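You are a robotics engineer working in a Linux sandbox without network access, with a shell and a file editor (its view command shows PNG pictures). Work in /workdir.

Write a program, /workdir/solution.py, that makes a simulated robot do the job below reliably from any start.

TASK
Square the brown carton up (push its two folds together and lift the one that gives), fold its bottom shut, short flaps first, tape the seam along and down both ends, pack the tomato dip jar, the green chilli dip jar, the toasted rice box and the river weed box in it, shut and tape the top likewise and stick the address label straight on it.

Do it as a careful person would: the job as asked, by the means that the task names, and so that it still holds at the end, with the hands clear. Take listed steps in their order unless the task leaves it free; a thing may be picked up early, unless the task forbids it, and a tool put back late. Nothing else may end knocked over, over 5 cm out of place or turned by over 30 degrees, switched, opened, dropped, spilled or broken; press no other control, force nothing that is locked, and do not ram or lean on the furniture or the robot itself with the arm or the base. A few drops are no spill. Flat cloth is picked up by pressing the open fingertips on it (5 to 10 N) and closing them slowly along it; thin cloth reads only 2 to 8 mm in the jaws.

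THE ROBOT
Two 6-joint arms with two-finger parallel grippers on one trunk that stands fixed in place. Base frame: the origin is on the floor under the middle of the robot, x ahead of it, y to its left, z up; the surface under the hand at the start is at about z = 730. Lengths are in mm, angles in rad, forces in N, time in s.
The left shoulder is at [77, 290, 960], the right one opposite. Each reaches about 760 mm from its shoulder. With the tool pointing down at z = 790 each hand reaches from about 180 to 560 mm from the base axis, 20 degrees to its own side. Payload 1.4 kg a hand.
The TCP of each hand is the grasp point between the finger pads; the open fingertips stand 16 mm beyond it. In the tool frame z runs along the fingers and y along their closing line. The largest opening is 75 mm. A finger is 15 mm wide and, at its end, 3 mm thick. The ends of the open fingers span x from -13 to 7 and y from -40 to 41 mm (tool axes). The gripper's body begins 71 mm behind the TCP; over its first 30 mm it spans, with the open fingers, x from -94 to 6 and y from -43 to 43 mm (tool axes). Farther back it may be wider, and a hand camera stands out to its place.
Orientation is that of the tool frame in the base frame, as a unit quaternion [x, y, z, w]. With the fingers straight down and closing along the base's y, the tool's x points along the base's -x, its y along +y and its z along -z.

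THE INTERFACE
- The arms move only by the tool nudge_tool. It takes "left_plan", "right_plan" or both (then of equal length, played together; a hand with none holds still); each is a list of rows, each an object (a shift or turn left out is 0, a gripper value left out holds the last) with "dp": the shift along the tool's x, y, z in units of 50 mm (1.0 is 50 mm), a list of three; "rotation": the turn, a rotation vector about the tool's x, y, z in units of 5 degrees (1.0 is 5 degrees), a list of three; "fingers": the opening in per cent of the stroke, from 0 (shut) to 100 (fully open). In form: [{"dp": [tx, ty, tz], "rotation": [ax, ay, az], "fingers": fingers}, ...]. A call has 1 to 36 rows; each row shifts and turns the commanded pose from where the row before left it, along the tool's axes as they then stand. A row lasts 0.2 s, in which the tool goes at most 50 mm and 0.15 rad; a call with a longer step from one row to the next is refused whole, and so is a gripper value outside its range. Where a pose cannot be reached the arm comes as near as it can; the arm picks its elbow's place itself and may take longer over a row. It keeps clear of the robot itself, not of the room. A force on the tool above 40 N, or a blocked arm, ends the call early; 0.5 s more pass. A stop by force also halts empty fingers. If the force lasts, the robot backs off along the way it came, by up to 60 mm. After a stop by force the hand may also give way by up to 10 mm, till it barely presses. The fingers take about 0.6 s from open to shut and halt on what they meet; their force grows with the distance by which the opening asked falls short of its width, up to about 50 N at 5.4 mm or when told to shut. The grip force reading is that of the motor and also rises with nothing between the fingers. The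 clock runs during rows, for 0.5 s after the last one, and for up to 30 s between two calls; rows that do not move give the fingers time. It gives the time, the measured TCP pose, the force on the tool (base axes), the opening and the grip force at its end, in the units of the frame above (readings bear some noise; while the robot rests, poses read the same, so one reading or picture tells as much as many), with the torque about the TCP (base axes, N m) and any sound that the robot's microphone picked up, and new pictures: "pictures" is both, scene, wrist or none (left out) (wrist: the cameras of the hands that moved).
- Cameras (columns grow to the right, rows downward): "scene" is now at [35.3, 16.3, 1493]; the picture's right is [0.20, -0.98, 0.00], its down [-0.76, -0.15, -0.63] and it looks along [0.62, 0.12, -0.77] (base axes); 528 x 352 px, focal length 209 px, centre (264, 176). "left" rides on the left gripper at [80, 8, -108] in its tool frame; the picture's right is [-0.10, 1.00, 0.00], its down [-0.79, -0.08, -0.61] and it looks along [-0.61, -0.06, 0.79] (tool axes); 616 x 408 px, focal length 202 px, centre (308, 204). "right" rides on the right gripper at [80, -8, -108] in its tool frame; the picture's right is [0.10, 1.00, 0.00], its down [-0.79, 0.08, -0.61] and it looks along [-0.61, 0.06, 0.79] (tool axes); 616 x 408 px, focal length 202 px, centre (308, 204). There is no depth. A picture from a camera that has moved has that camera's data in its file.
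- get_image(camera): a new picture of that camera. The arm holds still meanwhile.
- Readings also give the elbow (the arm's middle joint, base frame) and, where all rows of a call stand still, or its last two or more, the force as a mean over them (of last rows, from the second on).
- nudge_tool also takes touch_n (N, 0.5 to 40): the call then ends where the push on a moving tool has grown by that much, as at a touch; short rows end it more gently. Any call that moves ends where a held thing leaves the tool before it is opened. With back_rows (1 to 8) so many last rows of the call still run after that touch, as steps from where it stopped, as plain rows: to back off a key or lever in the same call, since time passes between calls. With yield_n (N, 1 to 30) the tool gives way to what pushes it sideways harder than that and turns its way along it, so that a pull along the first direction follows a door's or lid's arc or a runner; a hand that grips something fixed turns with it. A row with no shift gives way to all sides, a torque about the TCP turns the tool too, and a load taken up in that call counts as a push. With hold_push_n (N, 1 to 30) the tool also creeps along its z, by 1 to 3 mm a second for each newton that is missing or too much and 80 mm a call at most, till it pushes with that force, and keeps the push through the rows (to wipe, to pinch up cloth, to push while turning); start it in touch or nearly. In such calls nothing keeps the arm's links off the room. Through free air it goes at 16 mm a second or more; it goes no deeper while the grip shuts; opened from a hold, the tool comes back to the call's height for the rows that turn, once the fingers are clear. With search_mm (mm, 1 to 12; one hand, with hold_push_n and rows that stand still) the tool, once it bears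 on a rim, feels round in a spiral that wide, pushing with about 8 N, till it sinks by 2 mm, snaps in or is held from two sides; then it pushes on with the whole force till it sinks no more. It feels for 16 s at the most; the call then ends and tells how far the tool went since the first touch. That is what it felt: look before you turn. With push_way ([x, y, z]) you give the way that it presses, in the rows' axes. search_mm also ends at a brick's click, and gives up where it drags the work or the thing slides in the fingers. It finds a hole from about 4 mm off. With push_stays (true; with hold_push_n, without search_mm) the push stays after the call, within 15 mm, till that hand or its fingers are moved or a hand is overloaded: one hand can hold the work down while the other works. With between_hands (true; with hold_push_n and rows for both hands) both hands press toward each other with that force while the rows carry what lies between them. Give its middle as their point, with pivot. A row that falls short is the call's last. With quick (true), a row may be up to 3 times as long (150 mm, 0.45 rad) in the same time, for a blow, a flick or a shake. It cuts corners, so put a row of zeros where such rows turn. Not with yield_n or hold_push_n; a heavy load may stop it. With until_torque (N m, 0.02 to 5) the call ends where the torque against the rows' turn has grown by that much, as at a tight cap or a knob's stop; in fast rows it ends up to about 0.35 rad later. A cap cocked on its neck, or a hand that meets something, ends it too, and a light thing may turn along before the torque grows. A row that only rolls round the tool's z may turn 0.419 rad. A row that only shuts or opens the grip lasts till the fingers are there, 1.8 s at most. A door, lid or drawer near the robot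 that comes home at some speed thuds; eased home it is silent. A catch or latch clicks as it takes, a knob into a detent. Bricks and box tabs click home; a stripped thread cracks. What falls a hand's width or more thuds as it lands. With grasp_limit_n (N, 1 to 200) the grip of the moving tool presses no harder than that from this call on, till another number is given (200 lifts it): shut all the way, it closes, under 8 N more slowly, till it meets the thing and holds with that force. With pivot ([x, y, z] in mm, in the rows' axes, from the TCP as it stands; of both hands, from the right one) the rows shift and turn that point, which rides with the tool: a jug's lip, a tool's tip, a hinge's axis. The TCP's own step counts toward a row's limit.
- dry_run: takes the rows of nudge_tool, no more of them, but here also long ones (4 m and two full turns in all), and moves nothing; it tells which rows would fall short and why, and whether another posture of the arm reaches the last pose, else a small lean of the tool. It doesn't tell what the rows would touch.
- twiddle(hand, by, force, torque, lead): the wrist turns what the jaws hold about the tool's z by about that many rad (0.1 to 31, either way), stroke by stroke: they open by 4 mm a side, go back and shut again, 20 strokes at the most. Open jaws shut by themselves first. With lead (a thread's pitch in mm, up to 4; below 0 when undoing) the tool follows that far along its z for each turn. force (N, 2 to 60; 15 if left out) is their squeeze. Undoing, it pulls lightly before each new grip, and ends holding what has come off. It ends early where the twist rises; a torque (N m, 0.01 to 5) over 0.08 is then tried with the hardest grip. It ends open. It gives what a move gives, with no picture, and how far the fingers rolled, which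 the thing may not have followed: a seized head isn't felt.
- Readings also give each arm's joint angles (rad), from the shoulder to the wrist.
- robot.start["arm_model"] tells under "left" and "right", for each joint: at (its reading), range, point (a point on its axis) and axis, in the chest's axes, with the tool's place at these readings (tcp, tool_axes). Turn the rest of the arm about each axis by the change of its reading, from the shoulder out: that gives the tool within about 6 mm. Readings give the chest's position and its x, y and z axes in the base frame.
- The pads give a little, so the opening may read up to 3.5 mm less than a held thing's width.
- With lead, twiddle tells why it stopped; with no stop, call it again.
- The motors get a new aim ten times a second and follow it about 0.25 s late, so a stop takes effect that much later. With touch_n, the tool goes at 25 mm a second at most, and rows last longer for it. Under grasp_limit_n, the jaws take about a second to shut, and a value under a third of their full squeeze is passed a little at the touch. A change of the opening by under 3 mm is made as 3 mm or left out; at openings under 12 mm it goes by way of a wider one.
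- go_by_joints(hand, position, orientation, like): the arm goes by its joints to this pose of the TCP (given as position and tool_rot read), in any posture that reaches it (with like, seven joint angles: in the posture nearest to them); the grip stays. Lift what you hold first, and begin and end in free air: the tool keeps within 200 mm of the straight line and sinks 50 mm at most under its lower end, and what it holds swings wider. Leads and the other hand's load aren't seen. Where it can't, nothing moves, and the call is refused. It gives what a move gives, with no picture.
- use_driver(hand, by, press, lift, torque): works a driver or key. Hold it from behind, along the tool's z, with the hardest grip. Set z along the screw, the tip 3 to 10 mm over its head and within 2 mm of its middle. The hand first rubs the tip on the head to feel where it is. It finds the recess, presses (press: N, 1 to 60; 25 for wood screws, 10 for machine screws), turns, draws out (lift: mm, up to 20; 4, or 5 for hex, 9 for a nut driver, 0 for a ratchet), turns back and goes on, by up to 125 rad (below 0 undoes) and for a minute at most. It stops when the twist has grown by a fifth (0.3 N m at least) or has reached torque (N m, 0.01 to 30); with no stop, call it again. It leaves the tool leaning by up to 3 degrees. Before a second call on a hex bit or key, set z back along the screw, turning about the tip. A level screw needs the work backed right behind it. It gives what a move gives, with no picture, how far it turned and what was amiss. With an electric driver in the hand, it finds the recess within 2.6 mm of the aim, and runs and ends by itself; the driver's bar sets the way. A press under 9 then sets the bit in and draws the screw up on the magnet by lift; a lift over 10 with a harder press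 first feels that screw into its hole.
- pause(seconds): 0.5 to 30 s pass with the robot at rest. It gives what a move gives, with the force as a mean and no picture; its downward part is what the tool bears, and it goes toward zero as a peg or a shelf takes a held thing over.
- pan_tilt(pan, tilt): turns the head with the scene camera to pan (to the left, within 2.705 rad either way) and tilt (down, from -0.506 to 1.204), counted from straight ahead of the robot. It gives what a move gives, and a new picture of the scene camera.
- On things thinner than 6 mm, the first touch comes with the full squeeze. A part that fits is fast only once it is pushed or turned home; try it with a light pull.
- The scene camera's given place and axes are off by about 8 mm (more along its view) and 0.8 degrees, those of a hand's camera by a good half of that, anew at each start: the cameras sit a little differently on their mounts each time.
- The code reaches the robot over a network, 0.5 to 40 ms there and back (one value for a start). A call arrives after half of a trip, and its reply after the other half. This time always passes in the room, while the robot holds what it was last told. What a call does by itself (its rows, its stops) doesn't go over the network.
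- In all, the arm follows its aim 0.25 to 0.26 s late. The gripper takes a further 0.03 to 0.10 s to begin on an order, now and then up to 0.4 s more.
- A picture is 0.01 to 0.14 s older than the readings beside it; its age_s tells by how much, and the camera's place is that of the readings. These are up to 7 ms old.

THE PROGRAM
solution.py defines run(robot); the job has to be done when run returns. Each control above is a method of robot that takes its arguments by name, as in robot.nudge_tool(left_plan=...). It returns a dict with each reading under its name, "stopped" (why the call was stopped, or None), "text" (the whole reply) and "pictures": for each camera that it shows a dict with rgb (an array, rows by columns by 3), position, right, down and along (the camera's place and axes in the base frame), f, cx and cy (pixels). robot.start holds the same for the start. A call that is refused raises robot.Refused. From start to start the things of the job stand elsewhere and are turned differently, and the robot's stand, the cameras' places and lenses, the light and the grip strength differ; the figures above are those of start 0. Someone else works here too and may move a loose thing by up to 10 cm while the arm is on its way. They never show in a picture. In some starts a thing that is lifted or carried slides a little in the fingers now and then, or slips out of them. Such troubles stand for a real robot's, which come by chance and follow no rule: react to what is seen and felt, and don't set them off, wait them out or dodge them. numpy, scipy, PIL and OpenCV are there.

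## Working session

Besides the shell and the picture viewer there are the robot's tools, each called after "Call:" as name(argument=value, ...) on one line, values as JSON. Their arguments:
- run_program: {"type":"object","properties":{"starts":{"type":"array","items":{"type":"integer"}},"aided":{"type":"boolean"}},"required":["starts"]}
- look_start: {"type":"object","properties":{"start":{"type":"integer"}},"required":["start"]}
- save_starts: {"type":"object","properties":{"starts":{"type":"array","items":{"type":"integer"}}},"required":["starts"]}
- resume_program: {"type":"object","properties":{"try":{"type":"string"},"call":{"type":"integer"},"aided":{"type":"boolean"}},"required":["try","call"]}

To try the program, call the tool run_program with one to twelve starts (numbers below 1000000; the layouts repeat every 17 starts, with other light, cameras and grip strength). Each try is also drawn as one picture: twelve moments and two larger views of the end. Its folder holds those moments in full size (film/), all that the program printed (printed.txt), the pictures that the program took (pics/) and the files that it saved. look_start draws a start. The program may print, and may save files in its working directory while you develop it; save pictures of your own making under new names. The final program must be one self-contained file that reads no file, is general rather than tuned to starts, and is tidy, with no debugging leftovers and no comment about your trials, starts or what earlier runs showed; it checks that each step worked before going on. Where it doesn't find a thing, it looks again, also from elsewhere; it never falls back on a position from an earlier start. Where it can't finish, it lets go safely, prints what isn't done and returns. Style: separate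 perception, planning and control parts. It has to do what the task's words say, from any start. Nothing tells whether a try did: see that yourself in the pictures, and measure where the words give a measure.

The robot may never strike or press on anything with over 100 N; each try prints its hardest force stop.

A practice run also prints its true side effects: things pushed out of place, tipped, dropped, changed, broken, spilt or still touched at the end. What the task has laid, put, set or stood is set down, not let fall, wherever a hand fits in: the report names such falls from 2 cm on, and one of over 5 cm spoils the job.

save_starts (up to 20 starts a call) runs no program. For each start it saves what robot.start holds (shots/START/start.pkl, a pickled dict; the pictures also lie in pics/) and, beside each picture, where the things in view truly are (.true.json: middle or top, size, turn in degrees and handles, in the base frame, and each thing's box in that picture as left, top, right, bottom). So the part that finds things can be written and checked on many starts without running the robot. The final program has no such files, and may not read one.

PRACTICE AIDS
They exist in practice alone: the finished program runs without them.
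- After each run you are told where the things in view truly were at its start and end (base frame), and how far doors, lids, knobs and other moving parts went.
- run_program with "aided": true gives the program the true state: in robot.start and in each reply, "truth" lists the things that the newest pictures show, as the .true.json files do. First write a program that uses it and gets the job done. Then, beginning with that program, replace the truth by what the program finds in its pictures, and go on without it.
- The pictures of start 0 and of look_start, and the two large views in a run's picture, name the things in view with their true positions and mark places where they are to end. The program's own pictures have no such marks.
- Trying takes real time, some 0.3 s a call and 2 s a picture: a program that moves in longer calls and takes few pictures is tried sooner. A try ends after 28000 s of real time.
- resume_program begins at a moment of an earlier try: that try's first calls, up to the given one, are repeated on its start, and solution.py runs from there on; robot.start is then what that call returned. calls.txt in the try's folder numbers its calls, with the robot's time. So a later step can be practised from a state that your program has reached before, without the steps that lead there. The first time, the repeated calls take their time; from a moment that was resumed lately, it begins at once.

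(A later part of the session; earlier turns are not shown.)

```bash
cd /workdir && cat x.py && wc -l src/*.py
```

```text
STOP='up1'
   628 src/10_geometry.py
   348 src/20_perception.py
   139 src/25_finding.py
   215 src/30_planning.py
   440 src/35_plans.py
    98 src/36_closing.py
   123 src/37_taping.py
    56 src/38_packing.py
    33 src/39_label.py
   262 src/40_control.py
   136 src/45_eyes.py
   160 src/50_hands.py
   321 src/60_job.py
   150 src/62_closing.py
    95 src/63_taping.py
    40 src/64_packing.py
    71 src/65_label.py
    74 src/70_run.py
  3389 total
```

```bash
cd /workdir && cat src/35_plans.py
```

```text
class Touch:
    """A fingertip on a point of a thing. The point is in the thing's frame, the tool's R in the room's."""

    def __init__(self, point, R, tip):
        self.point, self.R, self.tip = point, R, tip

    def pose(self, frame, shift=0):
        return tip_pose(frame(self.point) + shift, self.R, self.tip)


class Hold:
    """A grip on a thing: the tool's pose in the thing's frame, and the opening and the length of the way in."""

    def __init__(self, arm, pose, opening, way_in):
        self.arm, self.pose, self.opening, self.way_in = arm, pose, opening, way_in

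    def hover(self, frame):
        return (frame * self.pose).backed(self.way_in)

    def settled(self, part):
        """The grip after the thing has turned some part of the way to lie flush between the pads."""
        closing = self.pose.R[:, 1]
        turn = cross(closing, unit(closing * (1, 1, 0)))
        return Pose(self.pose.p, exp_rot(part * turn) @ self.pose.R)


class Folds:
    """Both hands at the lying carton's left (-1) and right (1) fold. Places are along and above its flat frame."""
    HOOK = 22.0

    def __init__(self, frame, arms, pitches, height):
        self.frame, self.heights = frame, {-1: None, 1: height}
        self.arms, self.pitches = dict(zip((-1, 1), arms)), dict(zip((-1, 1), pitches))

    @staticmethod
    def hook(shear):
        """Where one finger lies on the half open carton while the other one is behind its upper right fold."""
        return vec(-21, 7) + Carton.WIDTH * vec(cos(shear), sin(shear))

    def leg(self, side, place, push=None):
        leg = Planner.fold_tool(self.frame, side, self.pitches[side], *place, self.heights[side])
        leg.push = None if push is None else self.frame.R @ push
        return leg

    def legs(self, left, right, left_push=None, right_push=None):
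        return {self.arms[-1]: self.leg(-1, left, left_push), self.arms[1]: self.leg(1, right, right_push)}

    def tips(self):
        return np.array([self.frame.local(arm.pose(self.leg(side, (0, 0)).at))[::2] for side, arm in self.arms.items()])


def aims(arm, point, pitches, swings=range(-45, 46, 15), rolls=range(-120, 121, 20)):
    """Orientations of a tool near a point, counted from the plane that the arm works in."""
    pitch, swing, roll = grid(pitches, swings, rolls)
    return down(heading(point - arm.model.chain.base), pitch) @ rx(swing) @ rz(roll)


def slipperiness(R, way):
    """A cost for pushing along a way with so much lean that the fingers' smooth edges touch, and not their pads."""
    x, _, z = np.moveaxis(apply(np.swapaxes(R, -1, -2), way), -1, 0)
    return 4 * np.maximum(0, -0.05 - x) + 6 * np.maximum(0, x - z + 0.3)


def slide(start, goal, part, haste=1.0):
    """Poses part of the way along the table from a start to goals. Haste lets the shift outrun the turn."""
    turn = wrap(heading(goal.R[..., 0]) - heading(start.R[:, 0]))
    return Pose(start.p + (goal.p - start.p) * np.minimum(1, part * haste)[..., None], rz(part * turn) @ start.R)


class Planner:
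    """Chooses places for things, and ways for the hands that are within reach and free."""
    PARKS = {"left": Pose((230, 430, 1000), down(20, 20)), "right": Pose((130, -560, 1000), down(-70, 20))}

    def __init__(self, world, left, right):
        self.world, self.left, self.right = world, left, right

    def other(self, arm):
        return self.left if arm is self.right else self.right

    def space(self, arm, opening=None, put=(), touch=(), skip=(), other="as it is", **options):
        """An arm's room, with some things put elsewhere, some to be touched and some left out."""
        things = {**self.world.things, **{thing.name: thing for thing in put}}
        left_out = [*skip, *[thing.name for thing in touch]]
        return Space(arm.model, arm.opening if opening is None else opening,
                     [solid for name, thing in things.items() if name not in left_out for solid in thing.solids()],
                     [solid for thing in touch for solid in thing.solids()],
                     self.other(arm).balls() if isinstance(other, str) else other, arm.held, **options)

    def retreat(self, arm):
        """The pose to which a hand best draws back from whatever it may be touching."""
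        back, up = grid((0, 40, 80), (0, 40, 80, 140))
        ends, space = arm.goal.backed(back[:, None]).moved(up[:, None] * Z), self.space(arm)
        q, margin = arm.model.inverse(Pose.stack([arm.goal.moved(part * (ends.p - arm.goal.p)) for part in (0.2, 0.5, 1)], 1))
        return ends[np.argmax(np.minimum(space.clearance(q), 25).sum(1) - (back + up) / 50 - 1000 * (margin.min(1) < 0))]

    def lookouts(self, arm, point, count, distances, room, side=None):
        """Postures from which a hand's camera sees a point, if need be from one side, as unlike each other as can be."""
        random, n = np.random.default_rng(0), 1500 + 400 * count
        slant = np.column_stack([random.uniform(-1.3, 0.4, n), random.uniform(-1.3, 1.3, n), np.ones(n)])
        slant = slant if side is None else side + Z + random.uniform(-0.8, 0.8, (n, 1)) * cross(side, Z)
        eye = point + unit(slant) * random.uniform(*distances, (n, 1))
        R = axes(point - eye, vec(1, 0.01, 0.02)) @ rz(random.uniform(0, 360, n)) @ rx(-random.uniform(10, 28, n))
        R = R if side is None else R @ ry(random.uniform(-30, 30, n))
        demand = Demand(self.space(arm), [Pose(eye, R) * arm.model.mount().inverse()], room, 0.15)
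        q = demand.q[demand.merits() >= 1, 0]
        if not len(q):
            raise Trouble("no place to look from was found")
        weights = vec(1.5, 1.5, 1.5, 1, 1, 0.6)
        picks = [np.argmin(norm((q - (arm.q_goal if count == 1 else q.mean(0))) * weights))]
        while len(picks) < count:
            picks.append(np.argmax(norm((q[:, None] - q[picks]) * weights).min(1)))
        return list(q[picks])

    def press(self, arm, point, frames, space):
        """A shut fingertip that presses down on a point of a thing, in each of the thing's frames."""
        R = aims(arm, frames[0](point), range(0, 81, 10))
        touch = Touch(point, R, foremost(R, -Z))
        poses = [touch.pose(frames[0], 30 * Z)] + [touch.pose(frame) for frame in frames]
        cost = 0.8 * (1 + R[:, 2, 2]) + slipperiness(R, -Z)
        return [(Touch(point, R[row], touch.tip[row]), score) for row, score in ranked([Demand(space, poses, 10)], cost)]

    # ---------------------------------------------------------------- places for the carton

    def work_place(self):
        """Where the carton stands for the work: x runs along it to the right, y away from the robot."""
        x, y, yaw = grid(range(470, 541, 5), range(-200, -99, 5), (-47, -50, -53, -56))
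        places = on_table(x, y, yaw)[:, None]
        foot = places(np.column_stack(grid((-108, 0, 108), (-78, 78), (20,))))
        sweep = places(np.column_stack(grid((-118, 0, 118), (-90, 40, 125), (20,))))
        fixed = self.world.solids("table", "carton", *[good.name for good in GOODS])
        cost = np.hypot(1.5 * (x - 487), y + 130) + np.abs(yaw + 50) * 4
        cost += 4 * np.maximum(0, 15 - self.world.table.inset(foot).min(1))
        cost += 2 * np.maximum(0, 20 - distance(fixed, sweep).min(1))
        return places[np.argmin(cost), 0]

    @staticmethod
    def place_of(carton):
        return on_table(*carton.pose.p[:2], heading(carton.pose.R[:, 0]))

    def work_room(self, place):
        """The room that goods have to leave free for the standing carton, and for taking up the gun."""
        return [block((-128, 128), (-100, 150), (0, 200)).placed(place),
                block((-230, 130), (-150, 130), (0, 200)).placed(self.world["tape gun"].pose), *self.far_room(place)]

    @staticmethod
    def far_room(place):
        """The room in which goods would be out of reach behind the standing carton."""
        return [block((545, 900), (-700, -10), (TABLE, TABLE + 200)), block((-128, 128), (90, 170), (0, 200)).placed(place)]

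    @staticmethod
    def flat_frame(carton_pose):
        """The frame on the table under the flat carton's middle."""
        return on_table(*carton_pose(75 * X)[:2], heading(carton_pose.R[:, 0]))

    FOLD_HEIGHTS, FOLD_LEANS = {-1: 3.0, 1: 9.6}, {-1: 30, 1: 24}
    FOLD_WAYS = {-1: ((-192, 30), (-192, 3), (-180, 3), (-205, 25), (-280, 100)),
                 1: ((192, 30), (192, 9), (165, 105), (-5, 165), (-115, 105))}

    @staticmethod
    def fold_tool(frame, side, pitch, x, z, height=None):
        """A waypoint with a fingertip's corner before the left (-1) or the right (1) fold.

        The hand leans, and is so far open that the corner is at that height while the other finger is on the table."""
        R = rx(pitch) @ rz(-6 * side) @ ry(side * Planner.FOLD_LEANS[side]) @ axes(-Z, -Y)
        opening = np.max((height or Planner.FOLD_HEIGHTS[side]) / np.abs(R[..., 2, 1])) - 6
        opening *= opening > 3
        corner = vec(6.5, side * (opening / 2 + 3), 16)
        return Go(frame * tip_pose(vec(x, -10, z), R, corner), opening, at=corner)

    def squaring_room(self):
        """The room that the carton and the hands need while it is squared, in the flat frame."""
        legs = [self.fold_tool(Pose(), side, pitch, *place)
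                for side, way in self.FOLD_WAYS.items() for place in way for pitch in (0, 8)]
        balls = np.vstack([Cloud(hand_balls(leg.opening) + (0, 0, 0, 10)).placed(leg.to).balls for leg in legs])
        return [block((-188, 188), (-131, 131), (0, 200)), block((-250, 0), (-131, 131), (60, 200)),
                Cloud(balls[balls[:, 2] - balls[:, 3] < 80])]

    @staticmethod
    def swept_room(start, goal, haste):
        """The room that the flat carton sweeps on its way."""
        return [block((-188, 188), (-131, 131), (0, 200)).placed(slide(start, goal, np.array(part), haste))
                for part in np.linspace(0.1, 1, 10)]

    def fold_demands(self, frames, pitches, skip):
        return [Demand(self.space(arm, 8 + 8 * side, touch=[World.TOP], skip=skip, other=None, free_balls=FINGER_BALLS),
                       [self.fold_tool(frames, side, pitch, *place).to for place in self.FOLD_WAYS[side]], 10, 0.15)
                for arm, side, pitch in zip((self.left, self.right), (-1, 1), pitches)]

    @staticmethod
    def flap_room(frame):
        """How much farther from the robot the carton lies than a hand needs to get at its near flaps."""
        return frame.p[..., 0] - 414 - (heading(frame.R[..., 0]) + 90)

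    def fold_pitches(self, frame):
        """How far each hand pitches forward to square the carton where it lies, or None if it cannot."""
        pitch_left, pitch_right = grid((0, 8, 16), (0, 8, 16))
        demands = self.fold_demands(frame, (pitch_left, pitch_right), ["carton"])
        if self.flap_room(frame) > 0 and self.world.table.inset(frame(vec((-200, -30, 0), (200, -30, 0)))).min() > 0:
            for row, score in ranked(demands, (pitch_left + pitch_right) / 100):
                if score > 0.25:
                    return pitch_left[row], pitch_right[row]
        return None

    def squaring_place(self):
        """The flat frame at which to square the carton, and the haste of the way there."""
        carton, goods = self.world["carton"], self.world.goods()
        start = self.flat_frame(carton.pose)
        x, y, yaw, haste, pitch = grid(range(380, 541, 15), range(-280, -59, 15), range(-111, -68, 7), (1, 3), (0, 8))
        goals = on_table(x, y, yaw)
        outline = start.local(carton.pose(carton.outline()))
        fixed = self.world.solids("table", "carton", *[good.name for good in goods])
        rooms = self.squaring_room()
        room, gaps = np.full(len(x), 50.0), [good.gap(rooms, goals.inverse() * good.pose) for good in goods]
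        for part in np.linspace(0.125, 1, 8):
            frames = slide(start, goals, part, haste)
            room = np.minimum(room, distance(fixed, frames[:, None](outline)).min(1) - min(15, 100 * part - 15))
            gaps = [np.minimum(gap, good.gap(rooms[:1], frames.inverse() * good.pose)) for gap, good in zip(gaps, goods)]
        inset = self.world.table.inset(goals[:, None](vec((-200, -50, 0), (200, -50, 0)))).min(1)
        length, angle = start.gap(goals)
        cost = length / 600 + angle / 4 + pitch / 60 + np.abs(yaw + 90) / 200 + haste / 100
        cost += np.maximum(0, -room) / 10 + np.maximum(0, 20 - inset) / 25
        cost += sum(0.3 * (gap < 0) + np.clip(8 - gap, 0, 8) / 80 for gap in gaps)
        demands = self.fold_demands(goals, (pitch, 0 * pitch), ["carton", *[good.name for good in goods]])
        for demand in demands:
            demand.room = 18
        row = choose("square the carton", demands, np.where(self.flap_room(goals) > 8, cost, np.inf))
        return goals[row], haste[row]

    def carton_drag(self, start, goal):
        """A fingertip of each hand on the flat carton, to drag it from one flat frame to another."""
        frames = [slide(start, goal, np.array(part)) for part in (0, 0.5, 1)]
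        carton, best = self.world["carton"], []
        points = np.column_stack(grid(range(-140, 141, 35), (-80, -40, 0, 40, 80), (8,)))
        places = np.array([frame(points) for frame in frames])
        points, places = (array[..., self.world.table.inset(places).min(0) > 20, :] for array in (points, places))
        first, second = (index.astype(int) for index in grid(range(len(points)), range(len(points))))
        reach = [norm((places - arm.model.chain.base)[..., :2]).max(0) for arm in (self.left, self.right)]
        cost = np.abs(norm(points[first] - points[second]) - 190) + 0.5 * norm(points[first] + points[second])
        cost += 0.5 * np.maximum(0, reach[0][first] - 480) + 0.5 * np.maximum(0, reach[1][second] - 480)
        cost += np.maximum(0, 140 - (places[:, first, 1] - places[:, second, 1]).min(0))
        for i in np.argsort(cost)[:6]:
            room = {"touch": [World.TOP], "skip": [carton.name], "free_balls": FINGER_BALLS}
            for right, merit in self.press(self.right, points[second[i]], frames, self.space(self.right, 0, other=None, **room)):
                balls = self.right.balls([right.pose(frame) for frame in frames[:1] + frames], 0)
                for left, score in self.press(self.left, points[first[i]], frames, self.space(self.left, 0, other=balls, **room)):
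                    best.append((min(merit, score) - cost[i] / 300, {self.left: left, self.right: right}))
        return best_of(best, "drag the carton")[0]

    # ---------------------------------------------------------------- holding the carton by a flap

    @staticmethod
    def flap_grips(along, slant, flip, depth=53.0):
        """Tool poses in a flap's frame, with the fingers astride it and pointing at its hinge but for a slant."""
        return Pose(np.stack(np.broadcast_arrays(along, depth, 0.0), -1), rz(slant) @ axes(-Y, X) @ rz(flip))

    @staticmethod
    def upending(carton, end, goal, part):
        """The carton on its way from lying to standing with an end up.

        Its lowest edge is carried to its place and set down while the carton hangs in balance; then it rolls over that edge."""
        sign, carried = Carton.ENDS[end], min(1, part / 0.6)
        upper = np.sign(carton.pose.R[2, 2])
        edge = vec(0, sign * (TABLE - goal.p[2]), -upper * Carton.HALF[2])
        turn = wrap(heading(goal.R[:, 0]) - heading(carton.pose.R[:, 0]))
        R = rz(turn * carried) @ carton.pose.R @ rx(90 * sign * upper * part)
        point = carton.pose(edge) + (goal(edge) - carton.pose(edge)) * carried + 15 * sin(180 * carried) * Z
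        return Pose(point, R) * Pose(-edge)

    def stopovers(self, place):
        """Free places for the standing carton round the work place, the nearest first."""
        x, y, yaw = grid((-80, -40, -20, 0, 40), (-60, -25, 0, 25, 60), (0, 25, 50))
        places = Pose(place.p + np.column_stack([x, y, 0 * x]), rz(yaw) @ place.R)
        foot = places[:, None](np.column_stack(grid((-108, -54, 0, 54, 108), (-78, 0, 78), (20,))))
        leaning = places[:, None](np.column_stack(grid((-108, -54, 0, 54, 108), (-115, -78, 0, 78), (50,))))
        room = np.minimum(distance(self.world.solids("table", "carton"), np.hstack([foot, leaning])).min(1) - 10,
                          self.world.table.inset(foot).min(1) - 2)
        order = np.argsort(np.hypot(x, y) + 2 * yaw)
        return [places[i] for i in order if room[i] > 0]

    def facing(self, end):
        """A free pose for the lying carton, turned so that the left hand gets at the upper flap of an end."""
        carton = self.world["carton"]
        turn = np.clip(wrap(26 - heading(-Carton.ENDS[end] * carton.pose.R[:, 1])), -45, 45)
        dx, dy, part = grid(range(-20, 61, 20), range(-80, 41, 20), (1, 0.75, 0.5))
        outline = np.column_stack(grid((-108, -54, 0, 54, 108), (-124, -62, 0, 62, 124), (-60, 60)))
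        half, goals = (Pose(carton.pose.p + way * np.column_stack([dx, dy, 0 * dx]), rz(way * part * turn) @ carton.pose.R)
                       for way in (0.5, 1))
        room = distance(self.world.solids("table", "carton"), np.hstack([half[:, None](outline), goals[:, None](outline)])).min(1)
        cost = norm(goals.p[:, :2] - (460, -90)) / 400 + np.hypot(dx, dy) / 600 - part
        cost += np.maximum(0, 20 - room) / 10 + np.maximum(0, 80 - self.world.table.inset(goals.p)) / 20
        return goals[np.argmin(cost)]

    def upends(self, end, place):
        """Ways to take the lying carton by its upper long flap and stand it with that end up.

        Each is a score, the wall, the hold in the flap's frame, the flap's bend at the start, and the goal."""
        carton, options = self.world["carton"], []
        wall = max(("front", "back"), key=lambda name: carton.flap(name, end, 0).p[2])
        along, slant, flip, bend = grid(range(-45, 46, 15), range(-70, 71, 10), (0, 180), (-12, -20, -28, -35))
        bend, grips = np.minimum(bend, carton.flaps[wall, end]), self.flap_grips(along, slant, flip)
        entry = Pose((carton.flap(wall, end) * grips).p, (carton.flap(wall, end, bend) * grips).R)
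        for arm in (self.left, self.right):
            demand = Demand(self.space(arm, 70, other=None), [entry.backed(back) for back in (55, 25, 0)], 8, 0.15)
            cost = -bend / 150 + np.abs(along) / 300 + np.abs(slant) / 500
            found = [(row, score) for row, score in ranked([demand], cost, 500) if score + cost[row] > 0.25]
            rows, merit = np.array([row for row, _ in found], int), np.array([score for _, score in found])
            for k, stop in enumerate(self.stopovers(place)[:45] * bool(found)):
                goal = carton.standing(stop, end)
                way = [carton.at(self.upending(carton, end, goal, part)).flap(wall, end, bend[rows] * max(0, 1 - 3 * part))
                       * grips[rows] for part in (0, 0.15, 0.3, 0.6, 0.8)]
                final = carton.at(goal).flap(wall, end, 0) * grips[rows]
                demand = Demand(self.space(arm, 26, skip=[carton.name], other=None), way + [final, final.backed(60)], 12, 0.15)
                options += [(score - 0.3 * (k > 0) - k / 200, wall, Hold(arm, grips[rows[i]], 70, 55), bend[rows[i]], goal)
                            for i, score in ranked([demand], -merit)]
        return options

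    PINCH, PINCH_AT = 5.0, vec(0, -21, -38)
    TIPPING = ((0, 0, 0), (20, 5, 0), (39, 10, 0), (50, 0, 10), (50, 25, 0), (58, 55, 0), (66, 80, 0), (78, 95, 0), (90, 100, -3))

    def tipping(self, carton):
        """The poses through which the upturned carton goes from standing to lying on its far wall.

        It turns between two fingertips: first by its weight, as it is lifted, and then on its far edge, as it is lowered.
        A step is its angle, the fingertips' way from the robot, and its height over the table."""
        angle, away, height = vec(*self.TIPPING).T
        R, place = carton.pose.R @ rx(-angle), self.place_of(carton)
        depth = apply(R, self.PINCH_AT - (0, 123.5, Carton.HALF[2]))[:, 2]
        axis = carton.pose(self.PINCH_AT) * (1, 1, 0) + np.outer(away, place.R[:, 1]) + np.outer(TABLE + depth + height, Z)
        return Pose(axis, R) * Pose(-self.PINCH_AT)

    def pinch(self, at, frames):
        """A fingertip of each hand on an end wall of the carton, which goes through some poses."""
        carton, touches, half = self.world["carton"], {}, len(frames.p) // 2
        for arm, side in ((self.right, 1), (self.left, -1)):
            point, way = at + side * Carton.HALF[0] * X, -side * carton.pose.R[:, 0]
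            R = aims(arm, carton.pose(point), range(0, 81, 8), range(-48, 49, 8), range(-120, 121, 10))
            R = R[apply(np.swapaxes(R, 1, 2), way)[:, 0] > 0.08]
            touch = Touch(point, R, foremost(R, way))
            demands = [Demand(self.space(arm, 0, touch=[carton.at(frames[i])], other=None),
                              [touch.pose(frames[i], back * side * frames[i].R[:, 0]) for back in (0, 35 * (i <= 0))], 8, 0.2)
                       for i in (0, half // 2, half, 3 * half // 2, -1)]
            leading = [arm.model.leading(touch.pose(frames[i]), self.PINCH * way, touch.tip) for i in (0, half, -1)]
            demands.append(Demand(Space(arm.model, 0, []), leading, 5, 0.08))
            row = choose("pinch the carton", demands, leading[0].gap(touch.pose(frames[0]))[0] / 200 + slipperiness(R, way))
            touches[arm] = Touch(point, R[row], touch.tip[row])
        return touches

    def shift(self, end, goal):
        """The wall and the hold by which to carry the carton by a flap of an end to a goal."""
        carton, options = self.world["carton"], []
        along, slant, flip = grid((-30, 0, 30), range(-70, 71, 10), (0, 180))
        grips = self.flap_grips(along, slant, flip)
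        for wall in Carton.HINGE:
            way = [carton.at(carton.pose.towards(goal, part)).flap(wall, end) * grips for part in (0, 0.5, 1)]
            for arm in (self.left, self.right) * bool(abs(carton.flaps[wall, end]) < 25):
                demands = [Demand(self.space(arm, 40, other=None), [way[0].backed(55), way[0]], 8),
                           Demand(self.space(arm, 40, skip=[carton.name], other=None),
                                  [pose.moved(20 * Z) for pose in way] + [way[-1].backed(55)])]
                options += [(score - 0.1 * (wall in ("left", "right")), wall, Hold(arm, grips[row], 40, 55))
                            for row, score in ranked(demands, np.abs(along) / 200 + np.abs(slant) / 500)]
        return best_of(options, "carry the carton")

    # ---------------------------------------------------------------- the goods

    @staticmethod
    def good_grips(good):
        """Tool poses in a good's frame, and what each costs."""
        height = 2 * good.shape[0].half[2]
        if isinstance(good, Jar):
            yaw, pitch, along, lean = grid(range(0, 360, 15), (-30, -20, -10, 0, 15, 30, 45, 55, 62), (0,), (0,))
        else:
            yaw, pitch, along, lean = grid((90, 270), (-30, -20, -10, 0, 15, 30, 40, 48, 55), (-24, -12, 0, 12, 24),
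                                           (-24, -12, 0, 12, 24))
        place = np.stack([0 * yaw, along, height - 4 + 0 * yaw], -1)
        return Pose(place, ry(lean) @ down(yaw, pitch)), np.abs(pitch) / 150 + np.abs(along) / 120 + np.abs(lean) / 30

    @staticmethod
    def openings(good):
        """The openings with which a hand may come at a good, each with its cost."""
        return (75, 0), (2 * good.shape[0].half[0] + 14, 0.1)

    def pick_demand(self, good, arm, poses, opening):
        space = self.space(arm, opening, touch=[World.TOP], skip=[good.name], other=None)
        return Demand(space, [poses.backed(70), poses.backed(35), poses, poses.moved(30 * Z)], 10, 0.2)

    def picks(self, good, arm, count):
        """The best few holds of a hand on a good, each with its score."""
        grips, cost = self.good_grips(good)
        poses, found = good.pose * grips, []
        for opening, penalty in self.openings(good):
            lowest = poses.p[:, 2] + 16 * poses.R[:, 2, 2] - opening / 2 * np.abs(poses.R[:, 2, 1]) - TABLE
            found += [(Hold(arm, grips[row], opening, 70), score) for row, score in
                      ranked([self.pick_demand(good, arm, poses, opening)], np.where(lowest > 3, cost + penalty, np.inf), count)]
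        return sorted(found, key=lambda pair: -pair[1])[:count]

    def free_spots(self, good, rooms, better_not):
        """Poses on the table for a good, clear of all else and of some rooms, and what each costs."""
        table = self.world.table
        x, y, turn = grid(np.arange(34 - table.half[0], 120, 15), np.arange(table.half[1] - 34, -table.half[1], -15),
                          range(-90, 91, 30))
        spots = Pose(table.pose(np.column_stack([x, y, 0 * x])), rz(turn) @ good.pose.R)
        gap = np.minimum(good.gap(self.world.solids("table", good.name), spots) - 8, good.gap(rooms, spots) - 4)
        keep = (gap > 0) & (table.inset(spots[:, None](good.shape[0].vertices())).min(1) > 8)
        spots, gap = spots[keep], gap[keep]
        cost = norm(spots.p - good.pose.p) / 800 + np.maximum(0, 15 - gap) / 60 + np.abs(turn[keep]) / 900
        return spots, cost + 0.8 * (good.gap(better_not, spots) < 4)

    def move_away(self, good, rooms, better_not=()):
        """A hold on a good and a pose for it outside some rooms, or None if no hand can take it there."""
        return self.carry(good, *self.free_spots(good, rooms, better_not))

    def carry(self, good, spots, costs):
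        """The best hold on a good and the best of some poses to take it to, or None."""
        best = []
        for arm in (self.left, self.right):
            for hold, merit in self.picks(good, arm, 5):
                poses = spots * hold.settled(0.5)
                space = self.space(arm, min(hold.opening, 64), touch=[World.TOP], skip=[good.name], other=None)
                demand = Demand(space, [poses.moved(30 * Z), poses, poses.backed(60)], 12, 0.3)
                best += [(score + merit, hold, spots[row]) for row, score in ranked([demand], costs)]
        return max(best, key=lambda option: option[0])[1:] if best else None

    def pulls(self, packet):
        """Ways to drag a box nearer that is too far away to be gripped: a score, a hand, its touch, and the goal."""
        dx, dy = grid(range(-120, 121, 20), range(-120, 121, 20))
        shifts, solids, options = np.column_stack([dx, dy, 0 * dx]), self.world.solids("table", packet.name), []
        gap = np.min([packet.gap(solids, packet.pose.moved(part * shifts)) - 12 * part for part in (0.25, 0.5, 0.75, 1)], 0)
        shifts = shifts[(gap > min(0, packet.gap(solids)) - 3) & (np.hypot(dx, dy) > 30)
                        & (self.world.table.inset(packet.pose.p + shifts) > 50)]
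        for arm in (self.left, self.right):
            reach = norm((packet.pose.p + shifts - arm.model.chain.base)[:, :2])
            nearer = np.nonzero(reach < norm((packet.pose.p - arm.model.chain.base)[:2]) - 25)[0]
            for i in nearer[np.argsort(reach[nearer])[:4]]:
                point = packet.pose.local(packet.pose.p - 6 * unit(shifts[i])) + 2 * packet.shape[0].half[2] * Z
                goal, space = packet.pose.moved(shifts[i]), self.space(arm, 0, touch=[packet], other=None)
                options += [(score - reach[i] / 100, arm, touch, goal)
                            for touch, score in self.press(arm, point, [packet.pose, goal], space)]
        return options
```

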